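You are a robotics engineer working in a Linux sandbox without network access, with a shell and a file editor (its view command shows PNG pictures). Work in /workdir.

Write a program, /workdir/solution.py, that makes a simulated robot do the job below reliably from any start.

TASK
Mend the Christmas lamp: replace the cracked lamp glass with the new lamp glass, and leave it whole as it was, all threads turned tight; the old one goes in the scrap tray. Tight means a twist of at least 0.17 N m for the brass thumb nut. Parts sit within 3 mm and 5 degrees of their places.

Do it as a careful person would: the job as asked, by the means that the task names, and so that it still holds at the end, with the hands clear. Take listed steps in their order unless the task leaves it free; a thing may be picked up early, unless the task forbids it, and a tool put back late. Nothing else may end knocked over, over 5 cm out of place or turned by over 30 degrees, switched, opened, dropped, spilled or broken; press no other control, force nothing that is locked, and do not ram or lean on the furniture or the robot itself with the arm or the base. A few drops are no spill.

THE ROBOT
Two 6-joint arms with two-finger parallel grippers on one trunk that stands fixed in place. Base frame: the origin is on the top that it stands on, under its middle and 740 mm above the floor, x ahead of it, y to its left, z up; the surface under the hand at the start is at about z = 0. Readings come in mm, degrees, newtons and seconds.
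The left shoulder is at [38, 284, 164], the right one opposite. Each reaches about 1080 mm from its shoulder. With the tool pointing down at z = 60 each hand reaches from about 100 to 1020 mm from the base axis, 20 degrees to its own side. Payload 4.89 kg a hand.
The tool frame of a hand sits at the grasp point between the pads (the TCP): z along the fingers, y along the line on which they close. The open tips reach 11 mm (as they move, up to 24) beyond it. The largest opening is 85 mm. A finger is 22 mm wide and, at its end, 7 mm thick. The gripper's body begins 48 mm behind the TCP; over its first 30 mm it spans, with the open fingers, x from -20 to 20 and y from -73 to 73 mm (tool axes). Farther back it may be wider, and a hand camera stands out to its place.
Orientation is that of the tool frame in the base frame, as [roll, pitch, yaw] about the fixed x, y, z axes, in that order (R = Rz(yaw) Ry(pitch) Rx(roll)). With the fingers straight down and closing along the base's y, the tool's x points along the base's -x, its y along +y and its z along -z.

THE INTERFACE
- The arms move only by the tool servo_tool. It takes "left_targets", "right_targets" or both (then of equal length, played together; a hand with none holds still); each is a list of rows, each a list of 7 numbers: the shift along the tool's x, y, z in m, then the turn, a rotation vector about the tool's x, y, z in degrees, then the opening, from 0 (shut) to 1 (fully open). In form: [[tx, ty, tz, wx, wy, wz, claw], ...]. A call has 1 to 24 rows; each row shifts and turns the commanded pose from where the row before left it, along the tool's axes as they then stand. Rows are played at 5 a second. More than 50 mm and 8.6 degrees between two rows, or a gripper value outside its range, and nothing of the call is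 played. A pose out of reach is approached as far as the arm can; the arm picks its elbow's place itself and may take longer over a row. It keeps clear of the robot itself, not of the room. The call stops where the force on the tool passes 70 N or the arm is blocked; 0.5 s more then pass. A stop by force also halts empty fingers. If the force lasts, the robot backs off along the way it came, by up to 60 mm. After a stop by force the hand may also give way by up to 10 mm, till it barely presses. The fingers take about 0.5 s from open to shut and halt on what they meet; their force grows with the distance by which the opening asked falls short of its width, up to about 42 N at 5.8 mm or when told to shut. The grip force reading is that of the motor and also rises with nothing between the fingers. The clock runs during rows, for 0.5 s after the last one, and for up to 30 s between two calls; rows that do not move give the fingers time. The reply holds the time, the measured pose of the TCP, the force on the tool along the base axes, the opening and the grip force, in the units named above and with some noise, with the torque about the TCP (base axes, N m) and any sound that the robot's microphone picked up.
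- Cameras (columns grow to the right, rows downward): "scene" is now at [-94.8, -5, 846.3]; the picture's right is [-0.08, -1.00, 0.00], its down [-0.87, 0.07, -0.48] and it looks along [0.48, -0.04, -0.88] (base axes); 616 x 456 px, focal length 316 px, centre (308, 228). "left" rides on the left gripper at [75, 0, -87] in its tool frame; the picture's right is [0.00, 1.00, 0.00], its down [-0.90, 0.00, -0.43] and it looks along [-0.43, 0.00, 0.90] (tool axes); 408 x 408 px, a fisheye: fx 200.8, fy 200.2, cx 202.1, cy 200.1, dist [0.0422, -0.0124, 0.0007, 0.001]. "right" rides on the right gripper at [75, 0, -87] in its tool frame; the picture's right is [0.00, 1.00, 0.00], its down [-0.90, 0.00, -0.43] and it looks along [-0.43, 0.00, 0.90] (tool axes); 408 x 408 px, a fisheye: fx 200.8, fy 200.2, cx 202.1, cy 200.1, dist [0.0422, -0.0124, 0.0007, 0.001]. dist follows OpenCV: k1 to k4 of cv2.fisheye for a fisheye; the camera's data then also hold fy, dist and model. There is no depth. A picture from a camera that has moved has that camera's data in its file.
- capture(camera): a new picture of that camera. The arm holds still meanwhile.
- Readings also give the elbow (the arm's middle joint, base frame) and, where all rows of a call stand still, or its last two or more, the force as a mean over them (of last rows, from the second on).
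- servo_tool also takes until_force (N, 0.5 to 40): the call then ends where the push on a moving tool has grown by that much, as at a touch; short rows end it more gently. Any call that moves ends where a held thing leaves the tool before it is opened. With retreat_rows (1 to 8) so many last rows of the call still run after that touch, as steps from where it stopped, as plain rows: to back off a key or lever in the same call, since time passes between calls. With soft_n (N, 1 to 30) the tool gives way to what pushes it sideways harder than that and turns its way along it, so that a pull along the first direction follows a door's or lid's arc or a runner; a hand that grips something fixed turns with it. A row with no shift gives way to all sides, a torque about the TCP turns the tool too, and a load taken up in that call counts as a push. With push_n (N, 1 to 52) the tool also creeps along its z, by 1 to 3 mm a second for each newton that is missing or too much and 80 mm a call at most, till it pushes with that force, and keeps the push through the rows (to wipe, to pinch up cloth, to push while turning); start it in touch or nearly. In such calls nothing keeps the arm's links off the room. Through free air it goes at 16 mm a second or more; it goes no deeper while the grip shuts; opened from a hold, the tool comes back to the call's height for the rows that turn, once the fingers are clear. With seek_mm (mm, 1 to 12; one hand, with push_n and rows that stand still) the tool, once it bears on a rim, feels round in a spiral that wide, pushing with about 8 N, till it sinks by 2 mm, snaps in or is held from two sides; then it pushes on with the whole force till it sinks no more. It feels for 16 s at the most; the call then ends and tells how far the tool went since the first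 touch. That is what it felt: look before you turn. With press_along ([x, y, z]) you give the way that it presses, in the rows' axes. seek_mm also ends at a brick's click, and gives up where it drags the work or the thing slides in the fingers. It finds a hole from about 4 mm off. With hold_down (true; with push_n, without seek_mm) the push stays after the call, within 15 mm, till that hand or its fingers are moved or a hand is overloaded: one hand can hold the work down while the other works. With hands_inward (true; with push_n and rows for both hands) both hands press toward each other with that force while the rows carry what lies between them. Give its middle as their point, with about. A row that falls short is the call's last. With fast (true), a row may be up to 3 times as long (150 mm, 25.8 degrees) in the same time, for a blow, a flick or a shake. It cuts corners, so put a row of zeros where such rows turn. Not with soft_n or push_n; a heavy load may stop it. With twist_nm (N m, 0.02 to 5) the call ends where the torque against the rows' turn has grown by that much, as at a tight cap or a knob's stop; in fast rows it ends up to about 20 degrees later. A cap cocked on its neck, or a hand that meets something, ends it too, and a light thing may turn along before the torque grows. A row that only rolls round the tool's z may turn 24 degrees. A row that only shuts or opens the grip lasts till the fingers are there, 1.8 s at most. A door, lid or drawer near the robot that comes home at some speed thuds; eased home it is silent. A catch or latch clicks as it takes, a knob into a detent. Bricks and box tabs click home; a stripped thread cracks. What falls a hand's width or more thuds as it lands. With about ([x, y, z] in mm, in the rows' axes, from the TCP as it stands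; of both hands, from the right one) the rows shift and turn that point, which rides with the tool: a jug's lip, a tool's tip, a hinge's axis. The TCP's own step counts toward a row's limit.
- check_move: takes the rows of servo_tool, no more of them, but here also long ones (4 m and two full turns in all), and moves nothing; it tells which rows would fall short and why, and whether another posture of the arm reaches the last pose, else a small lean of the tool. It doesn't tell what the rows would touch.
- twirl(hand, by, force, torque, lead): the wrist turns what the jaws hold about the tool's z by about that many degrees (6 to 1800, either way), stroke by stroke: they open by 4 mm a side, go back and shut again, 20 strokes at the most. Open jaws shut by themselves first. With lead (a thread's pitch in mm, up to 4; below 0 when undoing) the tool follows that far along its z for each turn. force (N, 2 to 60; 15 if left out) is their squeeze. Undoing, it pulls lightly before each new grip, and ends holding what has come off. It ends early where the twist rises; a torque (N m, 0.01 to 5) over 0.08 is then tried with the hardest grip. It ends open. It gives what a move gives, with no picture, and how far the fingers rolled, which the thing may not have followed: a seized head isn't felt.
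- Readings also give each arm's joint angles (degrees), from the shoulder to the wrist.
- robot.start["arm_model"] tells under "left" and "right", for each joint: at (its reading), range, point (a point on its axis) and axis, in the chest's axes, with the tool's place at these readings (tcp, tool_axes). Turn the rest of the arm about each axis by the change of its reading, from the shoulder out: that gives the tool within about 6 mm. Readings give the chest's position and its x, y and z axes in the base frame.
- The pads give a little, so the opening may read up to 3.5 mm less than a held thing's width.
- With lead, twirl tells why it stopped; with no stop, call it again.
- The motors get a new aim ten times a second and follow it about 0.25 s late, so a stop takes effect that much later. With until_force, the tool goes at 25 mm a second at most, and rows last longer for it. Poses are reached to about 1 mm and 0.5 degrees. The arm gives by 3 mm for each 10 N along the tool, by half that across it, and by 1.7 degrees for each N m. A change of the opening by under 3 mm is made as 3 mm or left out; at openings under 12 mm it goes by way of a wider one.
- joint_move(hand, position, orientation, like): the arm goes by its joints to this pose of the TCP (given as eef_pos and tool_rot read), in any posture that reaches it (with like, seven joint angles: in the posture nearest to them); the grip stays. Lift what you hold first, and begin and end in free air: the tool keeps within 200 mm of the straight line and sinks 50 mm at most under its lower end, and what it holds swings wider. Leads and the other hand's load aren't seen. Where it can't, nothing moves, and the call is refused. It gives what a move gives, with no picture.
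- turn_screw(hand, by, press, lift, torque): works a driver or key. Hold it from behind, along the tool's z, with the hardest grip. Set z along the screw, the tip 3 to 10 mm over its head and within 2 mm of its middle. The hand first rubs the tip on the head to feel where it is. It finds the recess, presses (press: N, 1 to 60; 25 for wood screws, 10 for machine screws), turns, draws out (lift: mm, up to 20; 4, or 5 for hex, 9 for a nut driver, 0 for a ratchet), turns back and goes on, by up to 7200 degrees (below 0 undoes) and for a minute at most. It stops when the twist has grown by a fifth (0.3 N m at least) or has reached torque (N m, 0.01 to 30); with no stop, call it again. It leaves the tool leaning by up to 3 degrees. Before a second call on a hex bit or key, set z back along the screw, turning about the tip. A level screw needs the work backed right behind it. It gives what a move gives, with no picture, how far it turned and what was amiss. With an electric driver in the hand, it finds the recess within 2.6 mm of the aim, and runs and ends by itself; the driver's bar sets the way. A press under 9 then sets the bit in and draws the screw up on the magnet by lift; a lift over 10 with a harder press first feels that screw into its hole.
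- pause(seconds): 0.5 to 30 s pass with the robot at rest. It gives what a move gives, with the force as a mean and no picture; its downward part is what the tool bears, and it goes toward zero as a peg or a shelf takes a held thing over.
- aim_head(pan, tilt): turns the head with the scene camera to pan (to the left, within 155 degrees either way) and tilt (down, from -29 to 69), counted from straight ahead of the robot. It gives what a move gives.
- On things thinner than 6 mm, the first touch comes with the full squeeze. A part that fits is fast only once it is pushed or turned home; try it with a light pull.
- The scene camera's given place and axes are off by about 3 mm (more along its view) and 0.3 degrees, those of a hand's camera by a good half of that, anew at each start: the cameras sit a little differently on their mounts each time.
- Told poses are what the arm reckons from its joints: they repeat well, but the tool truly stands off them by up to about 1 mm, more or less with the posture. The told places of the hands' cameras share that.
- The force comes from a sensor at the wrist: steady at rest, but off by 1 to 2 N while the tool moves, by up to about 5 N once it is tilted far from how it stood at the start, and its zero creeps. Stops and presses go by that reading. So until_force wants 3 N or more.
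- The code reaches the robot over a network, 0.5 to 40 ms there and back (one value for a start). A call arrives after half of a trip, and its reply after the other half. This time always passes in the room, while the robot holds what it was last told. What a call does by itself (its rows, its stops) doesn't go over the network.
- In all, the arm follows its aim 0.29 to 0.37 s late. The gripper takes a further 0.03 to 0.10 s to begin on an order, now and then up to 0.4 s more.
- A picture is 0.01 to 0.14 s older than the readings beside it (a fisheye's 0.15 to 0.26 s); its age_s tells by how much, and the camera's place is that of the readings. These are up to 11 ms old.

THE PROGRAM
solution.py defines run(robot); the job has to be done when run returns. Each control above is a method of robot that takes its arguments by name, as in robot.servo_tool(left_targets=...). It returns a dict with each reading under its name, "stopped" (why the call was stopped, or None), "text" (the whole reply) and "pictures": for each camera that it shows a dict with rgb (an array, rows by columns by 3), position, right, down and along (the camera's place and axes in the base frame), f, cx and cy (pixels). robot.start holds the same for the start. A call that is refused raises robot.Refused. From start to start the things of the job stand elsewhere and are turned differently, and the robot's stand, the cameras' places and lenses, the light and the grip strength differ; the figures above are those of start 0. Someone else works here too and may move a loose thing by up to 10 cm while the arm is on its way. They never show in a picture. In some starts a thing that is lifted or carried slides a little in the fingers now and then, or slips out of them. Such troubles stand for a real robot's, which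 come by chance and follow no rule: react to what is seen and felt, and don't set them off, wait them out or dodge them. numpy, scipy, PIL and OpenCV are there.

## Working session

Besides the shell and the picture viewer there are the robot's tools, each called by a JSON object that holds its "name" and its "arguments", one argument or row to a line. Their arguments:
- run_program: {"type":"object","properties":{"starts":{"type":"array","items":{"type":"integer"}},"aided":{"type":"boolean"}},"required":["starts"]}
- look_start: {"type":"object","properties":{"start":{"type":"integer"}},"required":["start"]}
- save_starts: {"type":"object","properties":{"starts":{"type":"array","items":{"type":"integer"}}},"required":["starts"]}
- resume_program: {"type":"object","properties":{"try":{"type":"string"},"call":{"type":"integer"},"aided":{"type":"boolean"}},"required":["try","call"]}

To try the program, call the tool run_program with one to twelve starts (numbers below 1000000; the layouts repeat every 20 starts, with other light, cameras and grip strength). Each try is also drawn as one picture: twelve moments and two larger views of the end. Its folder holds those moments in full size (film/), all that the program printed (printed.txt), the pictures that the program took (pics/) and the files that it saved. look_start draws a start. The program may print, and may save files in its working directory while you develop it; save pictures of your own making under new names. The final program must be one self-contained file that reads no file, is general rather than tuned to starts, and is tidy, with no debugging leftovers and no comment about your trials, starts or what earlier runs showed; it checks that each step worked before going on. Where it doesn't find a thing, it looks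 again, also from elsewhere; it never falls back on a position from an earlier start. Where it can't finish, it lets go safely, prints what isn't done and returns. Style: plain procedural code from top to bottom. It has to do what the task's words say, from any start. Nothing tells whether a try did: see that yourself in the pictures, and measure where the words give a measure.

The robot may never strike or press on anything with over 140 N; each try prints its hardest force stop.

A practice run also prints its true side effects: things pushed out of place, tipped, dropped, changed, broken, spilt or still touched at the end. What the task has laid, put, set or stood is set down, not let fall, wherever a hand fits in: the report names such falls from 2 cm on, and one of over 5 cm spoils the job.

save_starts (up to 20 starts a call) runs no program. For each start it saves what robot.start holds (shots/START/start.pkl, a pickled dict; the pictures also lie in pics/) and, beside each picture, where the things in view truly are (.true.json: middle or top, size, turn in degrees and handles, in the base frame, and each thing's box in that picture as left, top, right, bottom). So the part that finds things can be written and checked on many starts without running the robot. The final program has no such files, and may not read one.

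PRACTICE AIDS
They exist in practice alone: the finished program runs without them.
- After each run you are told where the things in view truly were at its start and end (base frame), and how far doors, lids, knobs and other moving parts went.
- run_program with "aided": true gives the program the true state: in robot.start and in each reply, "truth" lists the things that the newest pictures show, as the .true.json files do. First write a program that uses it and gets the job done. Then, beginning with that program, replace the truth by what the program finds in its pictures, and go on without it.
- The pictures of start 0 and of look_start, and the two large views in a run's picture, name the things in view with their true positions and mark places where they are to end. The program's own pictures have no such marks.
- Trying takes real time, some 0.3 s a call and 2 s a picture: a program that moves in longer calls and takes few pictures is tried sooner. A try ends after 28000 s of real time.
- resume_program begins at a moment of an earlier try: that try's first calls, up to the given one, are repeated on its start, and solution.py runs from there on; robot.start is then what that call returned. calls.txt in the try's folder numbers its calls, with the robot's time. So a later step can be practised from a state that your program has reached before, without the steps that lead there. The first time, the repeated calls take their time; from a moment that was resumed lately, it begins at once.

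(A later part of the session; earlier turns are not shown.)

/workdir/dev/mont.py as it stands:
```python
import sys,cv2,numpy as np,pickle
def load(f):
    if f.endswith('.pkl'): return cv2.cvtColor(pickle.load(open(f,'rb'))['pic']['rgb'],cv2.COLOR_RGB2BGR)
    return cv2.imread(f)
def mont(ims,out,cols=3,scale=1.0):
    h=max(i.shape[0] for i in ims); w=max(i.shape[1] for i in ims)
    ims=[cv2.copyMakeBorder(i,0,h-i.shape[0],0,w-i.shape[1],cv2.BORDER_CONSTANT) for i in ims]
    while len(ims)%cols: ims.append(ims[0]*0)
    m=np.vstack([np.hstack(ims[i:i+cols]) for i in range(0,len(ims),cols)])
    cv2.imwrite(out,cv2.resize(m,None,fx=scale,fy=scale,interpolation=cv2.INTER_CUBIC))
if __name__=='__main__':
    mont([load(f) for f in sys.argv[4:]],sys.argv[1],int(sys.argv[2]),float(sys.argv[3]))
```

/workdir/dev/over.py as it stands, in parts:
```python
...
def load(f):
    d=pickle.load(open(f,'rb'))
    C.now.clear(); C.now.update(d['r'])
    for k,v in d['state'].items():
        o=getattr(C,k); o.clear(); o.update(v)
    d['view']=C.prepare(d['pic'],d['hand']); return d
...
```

```bash
cd /workdir; sed -n 420,800p dev/core.py
```

```text
        if rough:
            outlines = [dict(view, layers=[cv2.morphologyEx(view[kind_of(name)['tint']], cv2.MORPH_CLOSE, np.ones((5, 5)))]) for view in views]
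            frame = fit(outlines, shape, frame, [8, 8, 8, 10, 10, 15], (14, 10, 7, 5, 4))[0]
        frame = fit(views, shape, frame, [5, 5, 3, 3, 3, 5])[0]
        loose, better, _ = fit(views, shape, above_ground(name, frame), level, (3, 2, 2))
        if better > quality + 0.1:
            return loose, better
    return found, quality


def identify(views, name, frame):
    """Locates a loose part; unless it fits well, tries the other ways in which it could lie there."""
    kind, ground = kind_of(name), foot_of(body_of(name, frame))
    fits = [locate(views, name, frame)]
    if fits[0][1] < 0.85:
        yaw = np.degrees(np.arctan2(frame[1][1, 0], frame[1][0, 0]))
        guesses = [raised(frame, height) for height in (0, 10, 20, -10, -20)]
        guesses += [joined((ground, rotation(z=yaw + turn)), lying(kind['shape'], tip))
                    for tip in kind['tips'] for turn in range(0, 180 if tip % 180 else 1, 30)]
        fits += [locate(views, name, above_ground(name, guess), rough=True) for guess in guesses]
    leaning = [min(abs(tilt_of(found[1]) - abs(tip)) for tip in kind['tips']) > 2.5 for found, _ in fits]
    return fits[int(np.argmax([quality - 0.1 * leaning[k] - 0.04 * (k > 0) for k, (_, quality) in enumerate(fits)]))]


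# ---------------------------------------------------------------- the arms

def tool_of(hand):
    return np.array(now[hand + '_eef_pos'], float), Rotation.from_euler('xyz', now[hand + '_tool_rot'], degrees=True).as_matrix()


def pointing_down(point, yaw):
    return np.array(point, float), rotation(z=yaw) @ FINGERS_DOWN


def wrist_of(hand):
    return now[hand + '_joint angles'][6]


def from_base(hand, point):
    return point[:2] - robot.start['arm_model'][hand]['point'][0][:2]


def middle_yaw(hand, point):
    """The tool's yaw at a point with the wrist in the middle of its range."""
    x, y = from_base(hand, point)
    return np.degrees(np.arctan2(y, x) - SIDE[hand] * np.arcsin(min(133 / np.hypot(x, y), 1)))


def wrist_at(hand, tool):
    return SIDE[hand] * wrapped(middle_yaw(hand, tool[0]) - yaw_of(tool[1]))


def holds(hand, name):
    return abs(now[hand + '_opening'] - kind_of(name)['width']) < 2.5


def forget_hold(hand, height):
    """Notes that the part in the hand now stands under it, at a height; returns its name."""
    name, hold = held.pop(hand)
    frame = joined(tool_of(hand), hold)
    where[name] = np.array([*foot_of(body_of(name, frame))[:2], height]), rotation(z=yaw_of(frame[1]))
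    return name


def servo(hand, rows, **options):
    """Plays rows of shifts and turns; returns why they were stopped, if they were."""
    rows = [[*(float(v) / 1000 for v in row[:3]), *map(float, row[3:]), claw[hand] / 85] for row in rows]
    for first in range(0, len(rows), 24):
        now.update(robot.servo_tool(**{hand + '_targets': rows[first:first + 24]}, **options))
        if hand in held and not holds(hand, held[hand][0]):
            name = forget_hold(hand, BOARD_TOP)
            now.update(robot.pause(seconds=2))
            raise Dropped(name)
        if now['stopped']:
            break
    return now['stopped']


def grip(hand, opening):
    claw[hand] = opening
    servo(hand, np.zeros((2, 6)))


def move(hand, goal, step=40.0, **options):
    """Goes straight to a pose, turning the way that the wrist's range allows."""
    point, axes = tool_of(hand)
    yaws = [middle_yaw(hand, tool[0]) - SIDE[hand] * wrist_at(hand, tool) for tool in ((point, axes), goal)]
    leans = [Rotation.from_matrix(FINGERS_DOWN @ rotation(z=-yaw) @ a).as_rotvec(degrees=True)
             for yaw, a in zip(yaws, (axes, goal[1]))]
    turn = abs(yaws[1] - yaws[0]) + np.linalg.norm(leans[1] - leans[0])
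    count = int(max(np.linalg.norm(goal[0] - point) / step, turn / 8.2)) + 1
    rows = []
    for yaw, lean in zip(np.linspace(*yaws, count + 1)[1:], np.linspace(*leans, count + 1)[1:]):
        after = rotation(z=yaw) @ FINGERS_DOWN @ rotation(*lean)
        rows.append([*((goal[0] - point) @ axes / count), *Rotation.from_matrix(axes.T @ after).as_rotvec(degrees=True)])
        axes = after
    return servo(hand, rows, **options)


def roll(hand, angle, sink=0.0, step=24.0, **options):
    """Turns the tool about its own axis, clockwise from above, after a row that gives the fingers time."""
    count = int(abs(angle) / step) + 1
    return servo(hand, [np.zeros(6)] + [[0, 0, sink / count, 0, 0, angle / count]] * count, **options)


def safe_height(hand):
    """The TCP's height from which the fingers, and what they hold, pass over everything."""
    tops = [body_of(name, where[name])[:, 2].max() for name in standing()]
    return max(tops, default=250) + 20 + (body_of(*held[hand])[:, 2].max() if hand in held else 25)


def travel(hand, goal):
    """Goes to a pose by way of free air, and leans only over the two ends."""
    height, ends = safe_height(hand), []
    for point, axes in (tool_of(hand), goal):
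        over = np.array([*point[:2], max(point[2], height)])
        ends.append([(over, axes)] + [pointing_down(over, yaw_of(axes))] * int(tilt_of(axes) < 165))
    for way in ends[0] + ends[1][::-1] + [goal]:
        point, axes = tool_of(hand)
        if (np.linalg.norm(way[0] - point) > 3 or angle_between(way[1], axes) > 2) and move(hand, way):
            raise Unfinished('the %s arm was stopped on its way: %s' % (hand, now['stopped']))


def beside(hand, goal, up):
    """How far the TCP is from the line that leads down to a pose."""
    return np.linalg.norm(np.cross(tool_of(hand)[0] - goal[0], up))


def come_over(hand, goal, gap, up=UP):
    """Closes in exactly over a pose; the arm takes up small corrections only along with a longer step."""
    for height in (10, 5, 0, 4, 0, 4, 0):
        move(hand, raised(goal, gap + height, up))
        if height == 0 and beside(hand, goal, up) < 0.4:
            break


def lower(hand, goal, beyond, step, force=4, up=UP):
    """Goes down by feel to a pose, or so far beyond it, provided that it is over it; returns how far over it it ended."""
    point, axes = tool_of(hand)
    if beside(hand, goal, up) < 5 and angle_between(axes, goal[1]) < 5:
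        depth = (point - goal[0]) @ up + beyond
        count = int(depth / step) + 1
        servo(hand, [[*(-depth * up @ axes / count), 0, 0, 0]] * count, until_force=force)
    return (tool_of(hand)[0] - goal[0]) @ up


def rise(hand, height, step=40.0, **options):
    return move(hand, raised(tool_of(hand), height), step, **options)


def park(hand):
    travel(hand, pointing_down([360, -460 * SIDE[hand], 350], 0))


def clearance(points, but=()):
    """How near some points come to the leaflet and to the things that stand about."""
    least = 0.9 * (8 + 0.5 * points[:, 2] - behind(points)).min()
    for name in standing(but):
        local = placed(inverse(where[name]), points)
        for s in shape_of(name):
            least = min(least, np.max([outside(s, local), local[:, 2] - s['high'], s['low'] - local[:, 2]], axis=0).min())
    return least


def hand_points(opening):
    """Points on the fingers, the wrist and the camera, in the tool's frame."""
    wrist = [np.c_[42 * RAYS[::4], np.full(12, z)] for z in (-78, -130, -180)]
    camera = [(x, y, -68) for x in (50, 75, 98) for y in (-22, 0, 22)]
    return np.vstack([gripper_boxes(opening).reshape(-1, 3), *wrist, camera])


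def arm_clearance(hand, tool):
    """How near the housings of the arm's last three joints come to the things, the board and the trunk."""
    wrist = placed(tool, [0, 0, -242])
    across = rotation(z=middle_yaw(hand, wrist))[:, 1]
    link = np.cross(across, tool[1][:, 2])
    corner = wrist + 100 * link / np.linalg.norm(link)
    joints = np.array([wrist, corner, corner - SIDE[hand] * 127 * across])
    return min(clearance(joints), joints[:, 2].min() - BOARD_TOP, wrist[0] - 100) - 58


def best_pose(hand, choices, points, but=(), enough=14):
    """Of some poses of the tool, each with a cost, the one that best leaves room round some points and needs little turning."""
    choices = [(tool, cost + 0.01 * abs(wrist_at(hand, tool) - wrist_of(hand))
                + 99 * (abs(wrist_at(hand, tool)) > np.interp(tilt_of(tool[1]), [120, 175], [100, 162]))) for tool, cost in choices]
    best, choice = -np.inf, None
    for tool, cost in sorted(choices, key=lambda c: c[1]):
        if enough - cost < best:
            break
        room = min(clearance(placed(tool, points), but), arm_clearance(hand, tool), enough)
        merit = room + 6 * min(room - 3, 0) - cost
        if merit > best:
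            best, choice = merit, tool
    return choice


def grasp_pose(hand, name, failed=()):
    """A part is taken along its axis, or aslant where it has tipped or something is in the way.

    The roof is taken along its length, so that the camera sees both its ends; round parts any way round."""
    kind, frame = kind_of(name), where[name]
    fingers = gripper_boxes(kind['width'])[:2].reshape(-1, 3)
    floor, choices = foot_of(body_of(name, frame))[2], []
    for spin in range(90, 450, kind['period'] or 15):
        for slant in [0] if on_seat(name) else range(-180, 180, 5):
            axes = frame[1] @ rotation(z=spin) @ FINGERS_DOWN @ rotation(y=slant)
            if axes[2, 2] < -0.8 and axes[2, 0] > -0.35 and abs(axes[2, 1]) < 0.4:
                depth = tip_length(kind['width']) - 7 if slant else kind['grasp'] - kind['core']
                tool = placed(frame, [0, 0, kind['core']]) - depth * axes[:, 2], axes
                tool = raised(tool, max(floor + 1.5 - placed(tool, fingers)[:, 2].min(), 0), -axes[:, 2])
                cost = 14 * bool(slant) + 0.4 * abs(slant - np.clip(slant, *LEANS)) + 10 * (1 + axes[2, 2]) + 40 * abs(axes[2, 1])
                choices.append((tool, cost + 6 * sum(angle_between(axes, other) < 20 for other in failed)))
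    if not choices:
        raise Unfinished('the %s lies so that it cannot be gripped' % name)
    return best_pose(hand, choices, hand_points(kind['wide']), [name])


def release_pose(hand, place, but=()):
    """The pose of the tool that brings the part in the hand to a place."""
    name, hold = held[hand]
    choices = [(joined(nudged(place, [0, 0, 0, 0, 0, yaw]), inverse(hold)), 0) for yaw in range(0, 360, kind_of(name)['period'] or 15)]
    return best_pose(hand, choices, hand_points(kind_of(name)['wide']), but)


def aside_pose(hand):
    """A pose that sets the part on a free place of the board, as nearly upright as the hand can lean."""
    name, hold = held[hand]
    kind, body, choices = kind_of(name), body_of(name, hold), []
    lean = np.clip(np.degrees(np.arctan2(hold[1][0, 2], -hold[1][2, 2])), *LEANS)
    places = placed(where['board'], square(290, 20))
    for yaw in yaw_of(where['lamp'][1]) + np.arange(0, 360, 30):
        axes = rotation(z=yaw) @ FINGERS_DOWN @ rotation(y=lean)
        foot = foot_of(body @ axes.T)
        margins = -off_board(places[:, None] + body[::2] @ axes.T - foot).max(1)
        costs = 0.1 * np.linalg.norm((places - where['lamp'][0])[:, :2] - kind['aside'], axis=1) + np.maximum(25 - margins, 0)
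        choices += [((place - foot, axes), cost) for place, cost in zip(places[margins > 5], costs[margins > 5])]
    return best_pose(hand, choices, np.vstack([body, hand_points(kind['wide'])]), enough=35)


# ---------------------------------------------------------------- finding things

def look(hand):
    """A view from a hand that has come to rest; pictures are a little older than the readings."""
    servo(hand, np.zeros((1, 6)))
    return prepare(robot.capture(camera=hand)['pictures'][hand], hand)


def look_down_on(hand, point, yaw, extra=0):
    """A view from straight above a point, without what the hand holds."""
    tool = pointing_down([*point[:2], safe_height(hand) + extra], yaw)
    tool = placed(tool, [-75, 0, 0]), tool[1]
    travel(hand, raised(tool, max(2 * behind(tool[0]) + 90 - tool[0][2], 0)))
    view = look(hand)
    if hand in held:
        name, hold = held[hand]
        view = masked(view, bodies_of(shape_of(name), joined(tool_of(hand), hold)))
    return view


def ground_near(point, reach, step):
    """Places near a point, on the board or the table, but not behind the board: the leaflet shows pictures of the parts."""
    points = np.array([*point[:2], 0]) + square(reach, step)
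    off = off_board(points)
    return (points + np.outer(off < 0, BOARD_TOP * UP))[(behind(points) < 0) & (off < 200)]


def on_seat(name):
    return name in SEATS and np.linalg.norm((where[name][0] - seat_of(name)[0]) * [1, 1, 0.2]) < 4 and tilt_of(where[name][1]) < 10


def rating(view, name, frame, quality):
    """How sure it is that a view shows a thing at a frame; above zero will do. No part can lie within another thing."""
    colour = share(view, kind_of(name)['tint'], placed(frame, kind_of(name)['on']))
    if name in SEATS and apart(frame, seat_of(name)) > 4:
        if clearance(body_of(name, frame).mean(0, keepdims=True), [name, 'tray']) < 0:
            return -1
    return min(quality - 0.55, quality + colour - 1.1, 4 * (colour - 0.25))


def guesses_for(view, name, reach, tips):
    """Where the colours suggest a thing: within reach of its last place, between the other things, or on the lamp."""
    kind = kind_of(name)
    others = [body for other in standing([name, 'tray']) for body in bodies_of(shape_of(other), where[other])]
    searches = [(masked(view, others) if name in SEATS else view, ground_near(where[name][0], reach, kind['step']))]
    if name in SEATS and apart(where[name], where['lamp']) < 110:
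        searches += [(view, placed(where['lamp'], square(70, kind['step']) + height * UP)) for height in (22, 112)]
    return [frame for shown, points in searches for tip in tips for frame in scan(shown, kind, points, tip)]


def spot(view, name, reach, tipped=True):
    """Looks for a thing at its last place, or else about it, and notes where it is; returns whether it was found."""
    last = where[name]
    guesses = [last] + [raised(seat_of(name), lift) for lift in (0, 6, 14) if name in SEATS and apart(last, seat_of(name)) < 60]
    for rough in (False, True):
        guesses = guesses_for(view, name, reach, kind_of(name)['tips'] if tipped else [0]) if rough else guesses
        fits = [locate([view], name, guess, rough and tipped) for guess in guesses]
        ratings = [rating(view, name, *found) - 0.0002 * apart(found[0], last) for found in fits]
        if max(ratings, default=-1) > 0:
            frame = fits[int(np.argmax(ratings))][0]
            turned_round = name == 'lamp' and frame[1][:, 0] @ last[1][:, 0] < 0
            where[name] = nudged(frame, [0, 0, 0, 0, 0, 180 * turned_round])
            return True
    return False


def find(hand, name, yaw):
    """Finds a thing from above, or else from higher up, other sides and other places; returns the view that shows it."""
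    place = where[name][0]
    outlooks = [(place, 0, 0, 130), (place, 0, 0, 130), (place, 90, 60, 200), (place, -90, 60, 200), (place, 180, 130, 300)]
    outlooks += [(placed(where['board'], [x, 0, 0]), turn - yaw, 100, 700) for x in (0, -250, 250) for turn in (0, 120, -120)]
    for point, turn, extra, reach in outlooks:
        last, middle = where[name], middle_yaw(hand, point)
        view = look_down_on(hand, point, middle + np.clip(wrapped(yaw + turn - middle), -150, 150), extra)
        if spot(view, name, reach):
            if apart(where[name], last) > 25 or extra:
                view = look_down_on(hand, foot_of(body_of(name, where[name])), yaw)
                if not spot(view, name, 40):
                    where[name] = last
                    continue
            return view
    raise Unfinished('the %s cannot be found' % name)


def survey():
    """Finds the board and what stands on it, roughly, with the head's camera."""
    picture = robot.start['pictures']['scene']
    for tilt in (60, 68, 50, None):
        for name in ('board', 'lamp', 'tray', 'new glass'):
            if name not in where and (name == 'board' or 'board' in where):
                step = kind_of(name)['step']
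                points = (np.array([350, 0, BOARD_TOP]) + square(220, step) if name == 'board'
                          else ground_near(where['board'][0], 360, step))
                frames = scan(prepare(picture), kind_of(name), points)
                where.update({name: frames[0]} if frames else {})
        if len(where) == 4:
            break
        if tilt is None:
            raise Unfinished('the lamp, the tray and the new glass cannot all be found')
        park('right')
        park('left')
        now.update(robot.aim_head(pan=0, tilt=tilt))
        now.update(robot.pause(seconds=0.5))
        picture = robot.capture(camera='scene')['pictures']['scene']
    fitted.update(('first nut', 'second nut', 'roof', 'cracked glass'))


def calibrate(hand):
    """Learns how a hand's camera sits from views of the whole lamp from four sides."""
    for _ in range(3):
        first = -90 * SIDE[hand] + wrapped(yaw_of(where['lamp'][1]), 90)
        views = [find(hand, 'lamp', first)]
        for turn, extra in ((90, 0), (180, 40), (270, 0)):
            point, yaw = where['lamp'][0], first + turn * SIDE[hand]
            if extra:
                views.append(look_down_on(hand, point, yaw, extra))
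            else:
                travel(hand, pointing_down([*point[:2], safe_height(hand)], yaw))
                views.append(look(hand))
        shape = shape_of('lamp', edged=('first nut', 'second nut', 'roof'))
        frame, quality, shift = fit(views, shape, where['lamp'], [5, 5, 0, 0, 0, 3, 2, 2, 2, 0.25, 0.25, 0.25])
        if quality > 0.6:
            where['lamp'], mount[hand] = frame, nudged(mount[hand], shift)
            where['board'] = locate(views, 'board', where['board'])[0]
            return
    raise Unfinished('the lamp does not look as it should')


def see_hold(hand):
    """Measures how the part sits in the fingers; returns how far it has slid, or infinity if it cannot be made out."""
    name, hold = held[hand]
    view, tool = look(hand), tool_of(hand)
    frame, quality = locate([view], name, joined(tool, hold))
    if quality < 0.55:
        return np.inf
    held[hand] = name, joined(inverse(tool), frame)
    return np.linalg.norm(held[hand][1][0] - hold[0])


# ---------------------------------------------------------------- taking and setting down

def aslant(hand):
```

```bash
cd /workdir; sed -n 800,1200p dev/core.py; cat dev/shim.py; cat dev/x_slip.py; cat dev/over.py; cat dev/ed.py
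```

```text
def aslant(hand):
    return tilt_of(held[hand][1][1]) < 173


def take(hand, name):
    """Finds a part and grips it, until it is seen or felt between the fingers."""
    kind, failed = kind_of(name), []
    for _ in range(8):
        claw[hand] = kind['wide']
        if name in fitted:
            above = find(hand, 'lamp', yaw_of(where['lamp'][1]) - 90)
            where[name] = seat_of(name)
        else:
            above = find(hand, name, yaw_of(grasp_pose(hand, name)[1]))
        for other in standing([name, 'lamp']):
            spot(above, other, 110, tipped=False)
        tool, expected = grasp_pose(hand, name, failed), where[name]
        up = -tool[1][:, 2]
        travel(hand, raised(tool, 75, up))
        touched = move(hand, raised(tool, 35, up), 10, until_force=8)
        frame, quality = (locate if name in fitted else identify)([above, look(hand)], name, expected)
        if touched or quality < 0.55:
            failed.append(tool[1])
            continue
        where[name] = frame
        if angle_between(frame[1], expected[1]) > 8 or np.linalg.norm(frame[0] - expected[0]) > 10:
            continue
        failed.append(tool[1])
        tool = joined(frame, joined(inverse(expected), tool))
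        come_over(hand, tool, 15, up)
        if lower(hand, tool, 0, 4, 6, up) < 2:
            grip(hand, kind['tight'])
            if holds(hand, name):
                held[hand] = name, joined(inverse(tool_of(hand)), frame)
                if aslant(hand) or see_hold(hand) < 3:
                    fitted.discard(name)
                    return
                del held[hand]
            grip(hand, kind['wide'])
    raise Unfinished('the %s cannot be gripped' % name)


def let_go(hand, name):
    grip(hand, kind_of(name)['wide'])
    rise(hand, 35)


def set_down(hand, tool, height):
    """Sets the part down at a pose of the tool, unless it meets something too early; returns whether it did."""
    travel(hand, raised(tool, 22))
    unsure = aslant(hand) or see_hold(hand) > 1
    if lower(hand, tool, 10, 2) > (14 if unsure else 5):
        return False
    let_go(hand, forget_hold(hand, height))
    return True


def put_aside(hand):
    """Sets the part down on a free place of the board; returns whether it stands there upright."""
    name, upright, tool = held[hand][0], not aslant(hand), aside_pose(hand)
    view = look_down_on(hand, tool[0], yaw_of(tool[1]))
    for other in standing(['lamp']):
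        spot(view, other, 110, tipped=False)
    return set_down(hand, aside_pose(hand), BOARD_TOP) and upright


def in_tray(name):
    body = placed(inverse(where['tray']), body_of(name, where[name]))
    return outside(TRAY[0], body).max() < 0 and body[:, 2].min() < 10


def put_in_tray(hand):
    name = held[hand][0]
    find(hand, 'tray', yaw_of(tool_of(hand)[1]))
    floor = raised(where['tray'], 4)
    if not set_down(hand, release_pose(hand, floor, ['tray']), floor[0][2]):
        return False
    find(hand, name, yaw_of(tool_of(hand)[1]))
    return in_tray(name)


def seating_pose(hand, place, yaw):
    """The upright pose of the tool, or the leaning one for a part held aslant, that brings the part to a place."""
    name, hold = held[hand]
    if kind_of(name)['period']:
        yaw += wrapped(yaw_of(joined(place, inverse(hold))[1]) - yaw, kind_of(name)['period'])
    axes = pointing_down(place[0], yaw)[1]
    if tilt_of(hold[1]) < 178:
        axes = Rotation.align_vectors([UP], [axes @ hold[1][:, 2]])[0].as_matrix() @ axes
    return place[0] - axes @ hold[0], axes


def sits(view, name):
    """Whether a view shows a part on its seat."""
    seat = seat_of(name)
    frame, quality = locate([view], name, seat)
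    return quality > 0.55 and np.linalg.norm(frame[0] - seat[0]) < 3 and tilt_of(frame[1]) < 4


def put_on_lamp(hand):
    """Brings the part onto its seat, trying round about where it does not go down at once; returns whether it sits."""
    name = held[hand][0]
    kind = kind_of(name)
    yaw = yaw_of(release_pose(hand, seat_of(name))[1])
    find(hand, 'lamp', yaw)
    place = raised(seat_of(name), kind['thread'])
    travel(hand, raised(seating_pose(hand, place, yaw), kind['gap'] + 10))
    for dx, dy, turn in TRIES:
        if see_hold(hand) > kind['slide']:
            put_aside(hand)
            return False
        tool = seating_pose(hand, nudged(place, [dx, dy, 0, 0, 0, turn]), yaw)
        come_over(hand, tool, kind['gap'])
        if lower(hand, tool, 3, 1.2) < 2:
            break
        rise(hand, kind['gap'])
    else:
        put_aside(hand)
        return False
    forget_hold(hand, place[0][2])
    fast = not kind['thread'] or screw_tight(hand, name)
    let_go(hand, name)
    if fast and sits(look(hand), name):
        fitted.add(name)
    return name in fitted


def transfer(hand, name, put):
    """Takes a part and puts it somewhere; takes it anew whenever it slips out or did not get there."""
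    for _ in range(12):
        try:
            if hand not in held:
                take(hand, name)
                if kind_of(name)['thread'] and on_seat(name):
                    unscrew(hand)
            if aslant(hand):
                put_aside(hand)
            elif put(hand):
                return
        except Dropped:
            print('The %s slipped out of the fingers; taking it again.' % name)
    raise Unfinished('the %s cannot be put in its place' % name)


# ---------------------------------------------------------------- the nuts

WRIST_END = 165
NUT_FREE, NUT_LIGHT = 33, 21    # openings: just clear of a nut, and holding it lightly


def twist_of(hand):
    return now[hand + '_wrist_torque'][2]


def wind_back(hand, wrist, height):
    """Turns the open fingers round the nut to a wrist angle, and brings them to a height."""
    claw[hand] = NUT_FREE
    roll(hand, wrist - wrist_of(hand), np.clip(tool_of(hand)[0][2] - height, -1.5, 1.5))


def unscrew(hand):
    """Turns the nut in the fingers off its post, and lifts it clear."""
    name, _ = held.pop(hand)
    nut = kind_of(name)
    home = seat_of(name)[0][2] + nut['grasp']
    turned = 360 * (where[name][0][2] - seat_of(name)[0][2])
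    for stroke in range(12):
        wind_back(hand, WRIST_END, home + min(turned / 360, nut['thread']))
        start = wrist_of(hand)
        if stroke == 0:
            grip(hand, 0)
            roll(hand, -30, step=5)
        claw[hand] = NUT_LIGHT
        angle = wrist_of(hand) + WRIST_END
        roll(hand, -angle, -angle / 360)
        if not holds(hand, name):
            raise Dropped(name)
        turned += start - wrist_of(hand)
        if turned > 360 * nut['thread'] + 90:
            where[name] = raised(seat_of(name), nut['thread'])
            grip(hand, nut['tight'])
            held[hand] = name, ((tool_of(hand)[0][2] - where[name][0][2]) * UP, FINGERS_DOWN)
            if not rise(hand, 7, 1.5, until_force=3):
                return
            del held[hand]
    raise Unfinished('the %s does not come off' % name)


def screw_tight(hand, name):
    """Runs a nut down from the start of its thread, and tightens it by the wrist's torque; returns whether it is tight."""
    home = seat_of(name)[0][2] + KINDS['nut']['grasp']
    turned = 0.0
    for _ in range(11):
        claw[hand] = NUT_LIGHT
        start = wrist_of(hand)
        quick = np.clip(360 * KINDS['nut']['thread'] - 80 - turned, 0, WRIST_END - start)
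        snug = quick > 5 and roll(hand, quick, quick / 360, twist_nm=0.12)
        rest = WRIST_END - wrist_of(hand)
        if not snug and rest > 20:
            snug = roll(hand, rest, rest / 360, step=6, twist_nm=0.1)
        if not holds(hand, name):
            break
        turned += wrist_of(hand) - start
        height = home + max(KINDS['nut']['thread'] - turned / 360, 0)
        if snug:
            wind_back(hand, min(wrist_of(hand), 90) - 10, height)
            slack = twist_of(hand)
            grip(hand, 0)
            twists = []
            while len(twists) < 16 and not (len(twists) > 1 and min(twists[-2:]) > TIGHT - 0.03 and twists[-1] > TIGHT):
                servo(hand, [[0, 0, 0, 0, 0, 2.5]])
                twists.append(twist_of(hand) - slack)
            if twists[-1] > TIGHT:
                return True
        wind_back(hand, -WRIST_END, height)
    return False


# ---------------------------------------------------------------- the job

STEPS = [('right', 'first nut', put_aside, 'unscrew the first nut'),
         ('right', 'second nut', put_aside, 'unscrew the second nut'),
         ('right', 'roof', put_aside, 'lift the roof off'),
         ('right', 'cracked glass', put_in_tray, 'put the cracked glass in the tray'),
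         ('left', 'new glass', put_on_lamp, 'put the new glass in'),
         ('right', 'roof', put_on_lamp, 'put the roof back'),
         ('right', 'first nut', put_on_lamp, 'screw the first nut tight'),
         ('right', 'second nut', put_on_lamp, 'screw the second nut tight')]
OTHER = {'right': 'left', 'left': 'right'}


def inspect(hand):
    """Looks the finished work over."""
    view = find(hand, 'lamp', 0)
    for name in ('roof', 'first nut', 'second nut'):
        if not sits(view, name):
            raise Unfinished('the %s is not seen on its seat' % name)
    for name in ('tray', 'cracked glass'):
        find(hand, name, 0)
    if not in_tray('cracked glass'):
        raise Unfinished('the cracked glass is no longer in the tray')


def stand_back(hand):
    """Sets down what a hand may still hold, and takes the hand out of the way."""
    try:
        for _ in range(3):
            if hand in held:
                put_aside(hand)
        if hand in held:
            raise Unfinished('the %s cannot be set down' % held[hand][0])
        grip(hand, min(now[hand + '_opening'] + 14, 85))
        park(hand)
    except (Unfinished, Dropped, robot.Refused) as trouble:
        print('The %s hand stays where it is: %s.' % (hand, trouble))


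def run(the_robot):
    global robot
    robot, to_do = the_robot, list(STEPS)
    now.update(robot.start)
    for hand in SIDE:
        claw[hand] = 85
        mount[hand] = joined(inverse(tool_of(hand)), camera_of(robot.start['pictures'][hand]))
    try:
        survey()
        for hand in ('left', 'right'):
            park(OTHER[hand])
            calibrate(hand)
        while to_do:
            hand, name, put, _ = to_do[0]
            park(OTHER[hand])
            transfer(hand, name, put)
            to_do.pop(0)
        inspect('right')
        print('The lamp is mended.')
    except (Unfinished, robot.Refused) as trouble:
        print('Stopped: %s.' % trouble)
        for *_, step in to_do:
            print('Not done: %s.' % step)
    for hand in SIDE:
        stand_back(hand)


# ================= development logging =================
import pickle as _pk, sys as _sys, time as _time
_log = open('log.txt', 'w'); _n = [0]; _depth = [0]; _truth = [[]]
np.set_printoptions(precision=1, suppress=True, linewidth=200)
def _say(*a): print('%5.0f' % now.get('clock', 0), '  ' * _depth[0], *a, file=_log, flush=True)
_NAMES = {'new glass': 'new lamp glass', 'cracked glass': 'cracked lamp glass', 'roof': 'lamp roof', 'lamp': 'lamp foot', 'tray': 'scrap tray', 'first nut': 'brass thumb nut', 'second nut': 'brass thumb nut'}
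def _err(name, frame):
    ts = [t for t in _truth[0] if t['name'] == _NAMES.get(name) and 'centre' in t]
    if not ts: return ''
    t = min(ts, key=lambda t: np.linalg.norm(np.array(t['centre'][:2]) - frame[0][:2]))
    h = t['size'][2] / 2; c = frame[0] + h * frame[1][:, 2]
    return 'err %s yaw %.1f ttilt %s' % (c - t['centre'], wrapped(yaw_of(frame[1]) - t['yaw'], kind_of(name)['period']) if kind_of(name)['period'] else 0, t['tilt'])
class _Spy:
    def __init__(s, r): s.r = r; s.start = r.start; s.Refused = r.Refused
    def __getattr__(s, k):
        f = getattr(s.r, k)
        def g(**kw):
            r = f(**kw)
            if k == 'capture':
                h = kw['camera']; _truth[0] = r.get('truth') or []
                fr = _sys._getframe(1); st = []
                while fr and len(st) < 12:
                    if fr.f_code.co_name not in ('g', 'w', 'look', 'look_down_on'): st.append(fr.f_code.co_name)
                    fr = fr.f_back
                _pk.dump({'pic': dict(r['pictures'][h]), 'truth': _truth[0], 'hand': h, 'r': {a: b for a, b in now.items() if a not in ('pictures', 'truth', 'arm_model')},
                          'state': dict(mount=mount, where=where, fitted=fitted, held=held, claw=claw)}, open('%03d_%s_%s.pkl' % (_n[0], st[1], st[0]), 'wb'))
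                _say('pic %03d' % _n[0], h); _n[0] += 1
            else:
                x = [l for l in r['text'].split('\n') if l and not l.startswith(('left', 'right', 'chest', 'head', 'clock', 'truth')) and 'as much as was asked' not in l and 'torque grew' not in l]
                if x: _say('TEXT', x, r['left_eef_pos'], r['right_eef_pos'])
            return r
        return g
def _wrap(fn, show=None, enter=False):
    f = globals()[fn]
    def w(*a, **k):
        if enter: _say('>', fn, *[x for x in a if isinstance(x, str)]); _depth[0] += 1
        try: r = f(*a, **k)
        except Exception as e:
            if enter: _say('!', fn, repr(e))
            raise
        finally:
            if enter: _depth[0] -= 1
        if show:
            s = show(r, *a, **k)
            if s: _say(fn, s)
        return r
    globals()[fn] = w
_q = []
_wrap('fit', lambda r, *a, **k: _q.append(round(float(r[1]), 2)))
def _qs():
    s = list(_q); _q.clear(); return s if len(s) < 9 or _sys._getframe(1).f_code.co_names.count('len') else '(%d)' % len(s)
_wrap('spot', lambda r, view, name, *a, **k: '%s %s %s yaw %.1f tilt %.1f q%s %s' % (name, r, where[name][0], yaw_of(where[name][1]), tilt_of(where[name][1]), _qs(), _err(name, where[name])))
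_wrap('identify', lambda r, views, name, frame: '%s %s moved %s tilt %.1f q %.2f n%d %s' % (name, r[0][0], r[0][0] - frame[0], tilt_of(r[0][1]), r[1], len(_qs()), _err(name, r[0])))
_wrap('sits', lambda r, view, name: '%s %s' % (name, r))
_wrap('grasp_pose', lambda r, hand, name, *a: '%s yaw %.0f lean %.0f %s room %.0f' % (r[0], yaw_of(r[1]), 180 - tilt_of(r[1]), r[1][2], clearance(placed(r, hand_points(kind_of(name)['wide'])), [name])) if a else None)
_wrap('aside_pose', lambda r, hand: '%s yaw %.0f lean %.0f arm %.0f hand %.0f' % (r[0], yaw_of(r[1]), 180 - tilt_of(r[1]), arm_clearance(hand, r), clearance(placed(r, hand_points(40)))))
_wrap('locate', lambda r, views, name, frame, *a, **k: '%s %s moved %s yaw %.1f tilt %.1f q%s %s' % (name, r[0][0], r[0][0] - frame[0], wrapped(yaw_of(r[0][1]) - yaw_of(frame[1])), tilt_of(r[0][1]), _qs(), _err(name, r[0])) if _sys._getframe(2).f_code.co_name not in ('spot', 'see_hold', 'identify', '<listcomp>') else None)
_wrap('see_hold', lambda r, hand: '%.2f hold %s tilt %.1f q%s %s' % (r, held[hand][1][0], tilt_of(held[hand][1][1]), _qs(), _err(held[hand][0], joined(tool_of(hand), held[hand][1]))))
_wrap('lower', lambda r, hand, goal, *a, **k: 'over %.1f off %s at %s F %s T %s' % (r, (tool_of(hand)[0] - goal[0])[:2], tool_of(hand)[0], now[hand + '_force'], now[hand + '_wrist_torque']))
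_wrap('calibrate', lambda r, hand: 'mount %s lamp %s q%s %s' % (mount[hand][0], where['lamp'][0], _qs(), _err('lamp', where['lamp'])), True)
_wrap('twist_of', lambda r, hand: '%.2f' % r)
_wrap('wind_back', lambda r, hand, *a: '%s F %s' % (tool_of(hand)[0], now[hand + '_force']))
for _f in ('take', 'put_aside', 'put_in_tray', 'put_on_lamp', 'unscrew', 'screw_tight', 'transfer', 'survey'): _wrap(_f, None, True)
_run = run
def run(r):
    _run(_Spy(r)); _say('END cpu %.0f' % _time.process_time())

import random as _rnd
_servo = servo; _left = [3]; _plan = {}
def servo(hand, rows, **options):
    if hand in held and _left[0] > 0 and not options and len(rows) > 1 and not aslant(hand) and _sys._getframe(2).f_code.co_name == 'travel':
        name = held[hand][0]; key = (name, _sys._getframe(3).f_code.co_name, 'cracked glass' in fitted, 'new glass' in fitted)
        p, A = tool_of(hand); ks = []
        for k, r in enumerate(rows):
            p = p + A @ np.array(r[:3]); A = A @ rotation(*r[3:])
            if 15 < np.linalg.norm((p - where['lamp'][0])[:2]) < 85 and np.linalg.norm(r[:2]) > 5: ks.append(k)
        step = (name, 'new glass' in fitted)
        if step not in _plan: _plan[step] = _rnd.random() < 0.42
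        if ks and _plan[step]:
            _plan[step] = False; _left[0] -= 1; k = _rnd.choice(ks)
            if k: _servo(hand, rows[:k])
            _say('INJECT', name, tool_of(hand)[0] - where['lamp'][0])
            keep = claw[hand]; claw[hand] = kind_of(name)['wide']
            try: return _servo(hand, rows[k:k + 2])
            finally: claw[hand] = keep
    return _servo(hand, rows, **options)
"""overlay helper: loads core with the state saved in a pkl"""
import sys,glob,pickle,cv2,numpy as np
sys.path.insert(0,'dev')
from mont import mont
import importlib.util
spec=importlib.util.spec_from_file_location('core','dev/core.py'); C=importlib.util.module_from_spec(spec); spec.loader.exec_module(C)
np.set_printoptions(precision=2,suppress=True,linewidth=200)
def load(f):
    d=pickle.load(open(f,'rb'))
    C.now.clear(); C.now.update(d['r'])
    for k,v in d['state'].items():
        o=getattr(C,k); o.clear(); o.update(v)
    d['view']=C.prepare(d['pic'],d['hand']); return d
def crop(d,centre,half,scale,shapes=(),label=''):
    v=d['view']; c=C.project(v,np.array(centre,float)); x0,y0=np.clip((c-half).astype(int),0,408-2*half)
    im=cv2.cvtColor(d['pic']['rgb'],cv2.COLOR_RGB2BGR)[y0:y0+2*half,x0:x0+2*half]
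    im=cv2.resize(im,None,fx=scale,fy=scale,interpolation=cv2.INTER_CUBIC)
    for shape,frame,col in shapes:
        pts,_=C.contour(shape,C.placed(C.inverse(frame),v['frame'][0]))
        px=C.project(v,C.placed(frame,pts)); ok=C.sample(v['clear'],px)>0.9
        for p in px[ok]: cv2.circle(im,tuple(((p-[x0,y0]+0.5)*scale-0.5).round().astype(int).tolist()),1,col,-1)
    cv2.putText(im,label,(3,14),0,.5,(255,0,255),1)
    return im
def tag(f): return f.split('start')[-1][:-4]
class Ed:
    def __init__(s,f='dev/core.py'): s.f=f; s.s=open(f).read()
    def rep(s,a,b,n=1):
        assert s.s.count(a)>=1,a
        assert n==0 or s.s.count(a)==n,(a,s.s.count(a))
        s.s=s.s.replace(a,b)
    def block(s,start,end,new):
        i=s.s.index(start); j=s.s.index(end,i+1) if end else len(s.s)
        s.s=s.s[:i]+new+s.s[j:]
    def save(s):
        open(s.f,'w').write(s.s); compile(s.s,s.f,'exec')
```

```bash
cd /workdir; ls runs | tail -20; for s in 2 4; do echo == $s; grep -n -A45 INJECT runs/016_start$s/log.txt | cut -c1-230 | head -90; done
```

```text
014_start14
014_start15
014_start16
014_start17
014_start18
014_start19
015_start0
015_start1
015_start2
015_start3
015_start4
015_start5
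016_start0
016_start1
016_start2
016_start3
016_start4
016_start5
016_start6
016_start7
== 2
68:  218    INJECT second nut [ 17.1  56.2 193.9]
69-  222    > take right second nut
70-  226      pic 016 right
71-  226      spot second nut True [357.  168.1   9. ] yaw -6.0 tilt 0.0 q(98) err [-0.   1.1 -0.5] yaw 0.0 ttilt 180
72-  230      pic 017 right
73-  230      spot second nut True [357.3 168.2   9. ] yaw -6.0 tilt 0.0 q[1.0] err [ 0.3  1.2 -0.5] yaw 0.0 ttilt 180
74-  230      spot tray False [ 325.4 -189.2    9. ] yaw 0.1 tilt 0.0 q[0.0] 
75-  230      spot new glass True [280.5 180.6   9. ] yaw -5.7 tilt 0.0 q[0.92] err [ 0.5  0.6 -0.5] yaw 0.0 ttilt 0
76-  230      spot first nut True [400.9 120.4   9. ] yaw 119.9 tilt 0.0 q[1.0] err [ 0.9  1.4 -0.5] yaw 0.0 ttilt 0
77-  230      grasp_pose [357.3 168.2  37. ] yaw 144 lean 0 [ 0.  0. -1.] room 20
78-  237      pic 018 right
79-  237      identify second nut [357.1 168.5  24. ] moved [-0.2  0.3 15. ] tilt 180.0 q 0.79 n79 err [ 0.1  1.5 -0.5] yaw 0.0 ttilt 180
80-  241      pic 019 right
81-  241      spot second nut True [357.5 168.6  24. ] yaw 174.0 tilt 180.0 q[0.82, 0.82, 0.82] err [ 0.5  1.6 -0.5] yaw 0.0 ttilt 180
82-  241      spot tray False [ 325.4 -189.2    9. ] yaw 0.1 tilt 0.0 q[0.0] err [0.4 0.8 0. ] yaw 0.1 ttilt 0
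83-  241      spot new glass True [280.7 181.2   9. ] yaw -5.5 tilt 0.0 q[0.88, 0.92, 0.87] err [ 0.7  1.2 -0.5] yaw 0.0 ttilt 0
84-  241      spot first nut True [400.7 120.8   9. ] yaw 119.9 tilt 0.0 q[0.94] err [ 0.7  1.8 -0.5] yaw 0.0 ttilt 0
85-  241      grasp_pose [364.  163.9  36.5] yaw 144 lean 20 [-0.3  0.  -0.9] room 27
86-  248      pic 020 right
87-  248      identify second nut [357.2 168.2  24. ] moved [-0.3 -0.4  0. ] tilt 180.0 q 0.84 n79 err [ 0.2  1.2 -0.5] yaw 0.0 ttilt 180
88-  253      lower over 0.6 off [ 0.1 -0.3] at [363.8 163.2  37.1] F [0.3, 0.2, 1.0] T [-0.06, -0.03, 0.03]
89-  254    > put_aside right
90-  254      aside_pose [381.3 218.   34.1] yaw 90 lean 60 arm 53 hand 38
91-  261      pic 021 right
92-  261      spot tray False [ 325.4 -189.2    9. ] yaw 0.1 tilt 0.0 q[0.0] 
93-  261      spot new glass True [280.5 180.9   9. ] yaw -5.6 tilt 0.0 q[0.85, 0.89, 0.86] err [ 0.5  0.9 -0.5] yaw 0.0 ttilt 0
94-  261      spot first nut True [400.7 120.8   9. ] yaw 119.9 tilt 0.0 q[0.87, 0.92, 0.87] err [ 0.7  1.8 -0.5] yaw 0.0 ttilt 0
95-  261      aside_pose [381.3 218.   34.1] yaw 90 lean 60 arm 53 hand 39
96-  265      lower over 172.3 off [0.1 0.2] at [381.4 218.2 206.4] F [0.4, 1.0, -0.3] T [-0.15, 0.09, 0.02]
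97-  265    > put_aside right
98-  265      aside_pose [381.3 218.   34.1] yaw 90 lean 60 arm 53 hand 39
99-  268      pic 022 right
100-  268      spot tray False [ 325.4 -189.2    9. ] yaw 0.1 tilt 0.0 q[0.0] 
101-  268      spot new glass True [280.  180.9   9. ] yaw -5.7 tilt 0.0 q[0.88, 0.87, 0.88] err [-0.   0.9 -0.5] yaw 0.0 ttilt 0
102-  268      spot first nut True [400.3 120.6   9. ] yaw 119.9 tilt 0.0 q[0.89, 0.92, 0.85] err [ 0.3  1.6 -0.5] yaw 0.0 ttilt 0
103-  268      aside_pose [381.3 218.   34.1] yaw 90 lean 60 arm 53 hand 39
104-  272      lower over 171.8 off [ 0.1 -0.2] at [381.4 217.8 205.9] F [0.7, 1.0, -0.3] T [-0.18, 0.12, -0.01]
105-  272    > put_aside right
106-  272      aside_pose [381.3 218.   34.1] yaw 90 lean 60 arm 53 hand 39
107-  276      pic 023 right
108-  276      spot tray False [ 325.4 -189.2    9. ] yaw 0.1 tilt 0.0 q[0.0] 
109-  276      spot new glass True [280.3 180.8   9. ] yaw -5.8 tilt 0.0 q[0.88, 0.9, 0.88] err [ 0.3  0.8 -0.5] yaw 0.0 ttilt 0
110-  276      spot first nut True [400.7 120.5   9. ] yaw 119.9 tilt 0.0 q[0.85, 0.87, 0.89] err [ 0.7  1.5 -0.5] yaw 0.0 ttilt 0
111-  276      aside_pose [381.3 218.   34.1] yaw 90 lean 60 arm 53 hand 39
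112-  280      lower over 172.3 off [0.8 0.3] at [382.1 218.3 206.4] F [0.0, 1.2, -0.1] T [-0.13, 0.01, 0.03]
113-  280    > put_aside right
== 4
115:  287    INJECT cracked glass [ 19.8 -28.3 222.7]
116-  291    > take right cracked glass
117-  293      pic 026 right
118-  293      spot cracked glass True [365.5  11.5  36.8] yaw 84.7 tilt 84.2 q[0.12, 0.15, 0.15, 0.33, 0.95, 0.86, 0.59] err [1.5 1.1 4.1] yaw 0.0 ttilt 90
119-  298      pic 027 right
120-  298      spot cracked glass True [363.6   6.9  36.9] yaw 152.4 tilt 89.8 q[0.66, 0.93, 0.86] err [ 0.5 -0.1  0.1] yaw 0.0 ttilt 90
121-  298      spot tray False [ 325.4 -290.     9. ] yaw -0.3 tilt 0.0 q[0.0] err [ 0.4 -0.  -0. ] yaw -0.3 ttilt 0
122-  298      spot new glass True [343.4 250.5   9. ] yaw -5.9 tilt 0.0 q[0.89, 0.93, 0.9] err [-0.6  2.5 -0.5] yaw 0.0 ttilt 0
123-  298      spot first nut True [402.3  37.3   9. ] yaw -6.0 tilt 0.0 q[0.45, 0.51, 0.51, 0.89, 0.89, 0.85, 0.94] err [ 0.3  0.3 -0.5] yaw 0.0 ttilt 0
124-  298      spot second nut True [404.  -39.8   9. ] yaw 90.1 tilt 0.0 q[0.94] err [ 0.   0.2 -0.5] yaw 0.0 ttilt 0
125-  298      spot roof True [ 381.  -134.7    9. ] yaw -120.3 tilt 0.0 q[0.98] err [-0.   0.3 -0.5] yaw -0.3 ttilt 0
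126-  298      grasp_pose [405.4  -0.3  50.7] yaw 170 lean 1 [ 0. -0. -1.] room 14
127-  306      pic 028 right
128-  306      identify cracked glass [363.4   7.2  36.9] moved [-0.2  0.3  0. ] tilt 89.8 q 0.82 n51 err [ 0.2 -0.2  0.1] yaw 0.0 ttilt 90
129-  314      lower over -0.8 off [0.4 0.5] at [405.5   0.2  49.9] F [-0.3, -0.1, 0.0] T [0.04, -0.04, 0.01]
130-  316    > put_aside right
131-  316      aside_pose [315.6  93.7  66.3] yaw 120 lean 60 arm 49 hand 37
132-  321      pic 029 right
133-  321      spot tray False [ 325.4 -290.     9. ] yaw -0.3 tilt 0.0 q[0.0] 
134-  321      spot new glass True [344.  247.9   9. ] yaw -6.1 tilt 0.0 q[0.8, 0.83, 0.78] err [-0.  -0.1 -0.5] yaw 0.0 ttilt 0
135-  321      spot first nut True [402.5  39.4   9. ] yaw -6.0 tilt 0.0 q[0.83, 0.85, 0.81] err [ 0.5  0.4 -0.5] yaw 0.0 ttilt 0
136-  321      spot second nut False [404.  -39.8   9. ] yaw 90.1 tilt 0.0 q[0.0, 0.0, 0.0, 0.42, 0.38, 0.38] err [ 0.   0.2 -0.5] yaw 0.0 ttilt 0
137-  321      spot roof False [ 381.  -134.7    9. ] yaw -120.3 tilt 0.0 q[0.0, 0.0, 0.0] err [-0.   0.3 -0.5] yaw -0.3 ttilt 0
138-  321      aside_pose [315.6  93.7  66.3] yaw 120 lean 60 arm 50 hand 37
139-  338      lower over 93.3 off [-0.4  0.4] at [315.2  94.1 159.6] F [1.4, 0.6, -3.7] T [-0.33, -0.05, -0.18]
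140-  338    > put_aside right
141-  338      aside_pose [315.6  93.7  66.3] yaw 120 lean 60 arm 50 hand 37
142-  343      pic 030 right
143-  343      spot tray False [ 325.4 -290.     9. ] yaw -0.3 tilt 0.0 q[0.0] 
144-  343      spot new glass True [344.  248.2   9. ] yaw -6.8 tilt 0.0 q[0.78, 0.83, 0.77] err [ 0.   0.2 -0.5] yaw 0.0 ttilt 0
145-  343      spot first nut True [402.4  39.6   9. ] yaw -6.0 tilt 0.0 q[0.83, 0.83, 0.83] err [ 0.4  0.6 -0.5] yaw 0.0 ttilt 0
146-  343      spot second nut False [404.  -39.8   9. ] yaw 90.1 tilt 0.0 q[0.0, 0.0, 0.0, 0.4, 0.34, 0.36] err [ 0.   0.2 -0.5] yaw 0.0 ttilt 0
147-  343      spot roof False [ 381.  -134.7    9. ] yaw -120.3 tilt 0.0 q[0.0, 0.0, 0.0] err [-0.   0.3 -0.5] yaw -0.3 ttilt 0
148-  343      aside_pose [315.6  93.7  66.3] yaw 120 lean 60 arm 50 hand 37
149-  360      lower over 92.6 off [-0.1  0.2] at [315.5  93.9 158.9] F [1.6, 0.6, -3.5] T [-0.32, -0.03, -0.2]
150-  360    > put_aside right
151-  360      aside_pose [315.6  93.7  66.3] yaw 120 lean 60 arm 50 hand 37
152-  366      pic 031 right
153-  366      spot tray False [ 325.4 -290.     9. ] yaw -0.3 tilt 0.0 q[0.0] 
154-  366      spot new glass True [344.  248.5   9. ] yaw -7.0 tilt 0.0 q[0.77, 0.84, 0.76] err [-0.   0.5 -0.5] yaw 0.0 ttilt 0
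155-  366      spot first nut True [402.4  39.6   9. ] yaw -6.0 tilt 0.0 q[0.81, 0.83, 0.81] err [ 0.4  0.6 -0.5] yaw 0.0 ttilt 0
156-  366      spot second nut False [404.  -39.8   9. ] yaw 90.1 tilt 0.0 q(12) err [ 0.   0.2 -0.5] yaw 0.0 ttilt 0
157-  366      spot roof False [ 381.  -134.7    9. ] yaw -120.3 tilt 0.0 q[0.0, 0.0, 0.0] err [-0.   0.3 -0.5] yaw -0.3 ttilt 0
158-  366      aside_pose [315.6  93.7  66.3] yaw 120 lean 60 arm 50 hand 37
159-  382      lower over 92.1 off [-0.4 -0.5] at [315.2  93.2 158.4] F [1.4, 0.6, -3.5] T [-0.31, -0.05, -0.17]
160-  382    > put_aside right
```

```bash
cd /workdir; python3 - <<'E'
import pickle,glob
d=pickle.load(open(sorted(glob.glob('shots/*/start.pkl'))[0],'rb'))
print(d['arm_model'])
E
tail -30 runs/016_start2/calls.txt | cut -c1-300
```

```text
{'left': {'at': [9.31, -0.36, 0.01, 91.07, 90.71, 89.99, 9.35], 'range': [[-170.0, 170.0], [-95.0, 112.0], [0.0, 0.0], [2.0, 164.0], [-66.0, 273.0], [-170.0, 170.0], [-175.0, 175.0]], 'point': [[60.0, 420.0, 0.0], [37.7, 283.8, 0.0], [37.7, 283.8, 0.0], [56.3, 413.5, 425.0], [443.1, 350.1, 420.2], [422.5, 224.8, 420.2], [521.2, 208.6, 320.2]], 'axis': [[0.0, 0.0, -1.0], [0.1618, 0.9868, 0.0], [0.0, 0.0, 0.0], [0.1618, 0.9868, 0.0], [-0.1618, -0.9868, 0.0], [0.9868, -0.1618, 0.0], [0.0, 0.0001, 1.0]], 'slides': [False, False, False, False, False, False, False], 'tcp': [521.2, 208.6, 178.1], 'tool_axes': [[-1.0, -0.0007, 0.0], [-0.0007, 1.0, -0.0001], [0.0, -0.0001, -1.0]]}, 'right': {'at': [4.87, -4.66, 0.0, 99.06, 94.39, 89.94, 4.82], 'range': [[-170.0, 170.0], [-95.0, 112.0], [0.0, 0.0], [2.0, 164.0], [-66.0, 273.0], [-170.0, 170.0], [-175.0, 175.0]], 'point': [[60.0, -420.0, 0.0], [48.3, -282.5, 0.0], [48.3, -282.5, 0.0], [25.0, -416.0, 423.6], [414.4, -382.7, 393.6], [403.6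, -256.2, 393.6], [503.3, -247.6, 293.6]], 'axis': [[0.0, 0.0, 1.0], [-0.085, 0.9964, 0.0], [0.0, 0.0, 0.0], [-0.085, 0.9964, 0.0], [0.085, -0.9964, 0.0], [-0.9964, -0.085, 0.0001], [-0.0002, 0.001, -1.0]], 'slides': [False, False, False, False, False, False, False], 'tcp': [503.2, -247.5, 151.5], 'tool_axes': [[-1.0, -0.001, 0.0002], [-0.001, 1.0, 0.001], [-0.0002, 0.001, -1.0]]}}
210 335.5 s servo_tool
211 337.4 s servo_tool
212 338.5 s servo_tool
213 339.4 s servo_tool
214 339.4 s capture
215 341.0 s servo_tool
216 342.6 s servo_tool
217 343.4 s servo_tool
218 346.2 s servo_tool
219 347.2 s servo_tool
220 348.9 s servo_tool
221 348.9 s capture
222 350.5 s servo_tool
223 352.1 s servo_tool
224 352.9 s servo_tool
225 354.8 s servo_tool
226 355.8 s servo_tool
227 356.6 s servo_tool
228 356.6 s capture
229 358.2 s servo_tool
230 359.8 s servo_tool
231 360.7 s servo_tool
232 362.5 s servo_tool
233 363.5 s servo_tool
234 364.4 s servo_tool
235 364.4 s capture
236 366.1 s servo_tool
237 367.7 s servo_tool
238 368.5 s servo_tool
239 369.5 s servo_tool
```

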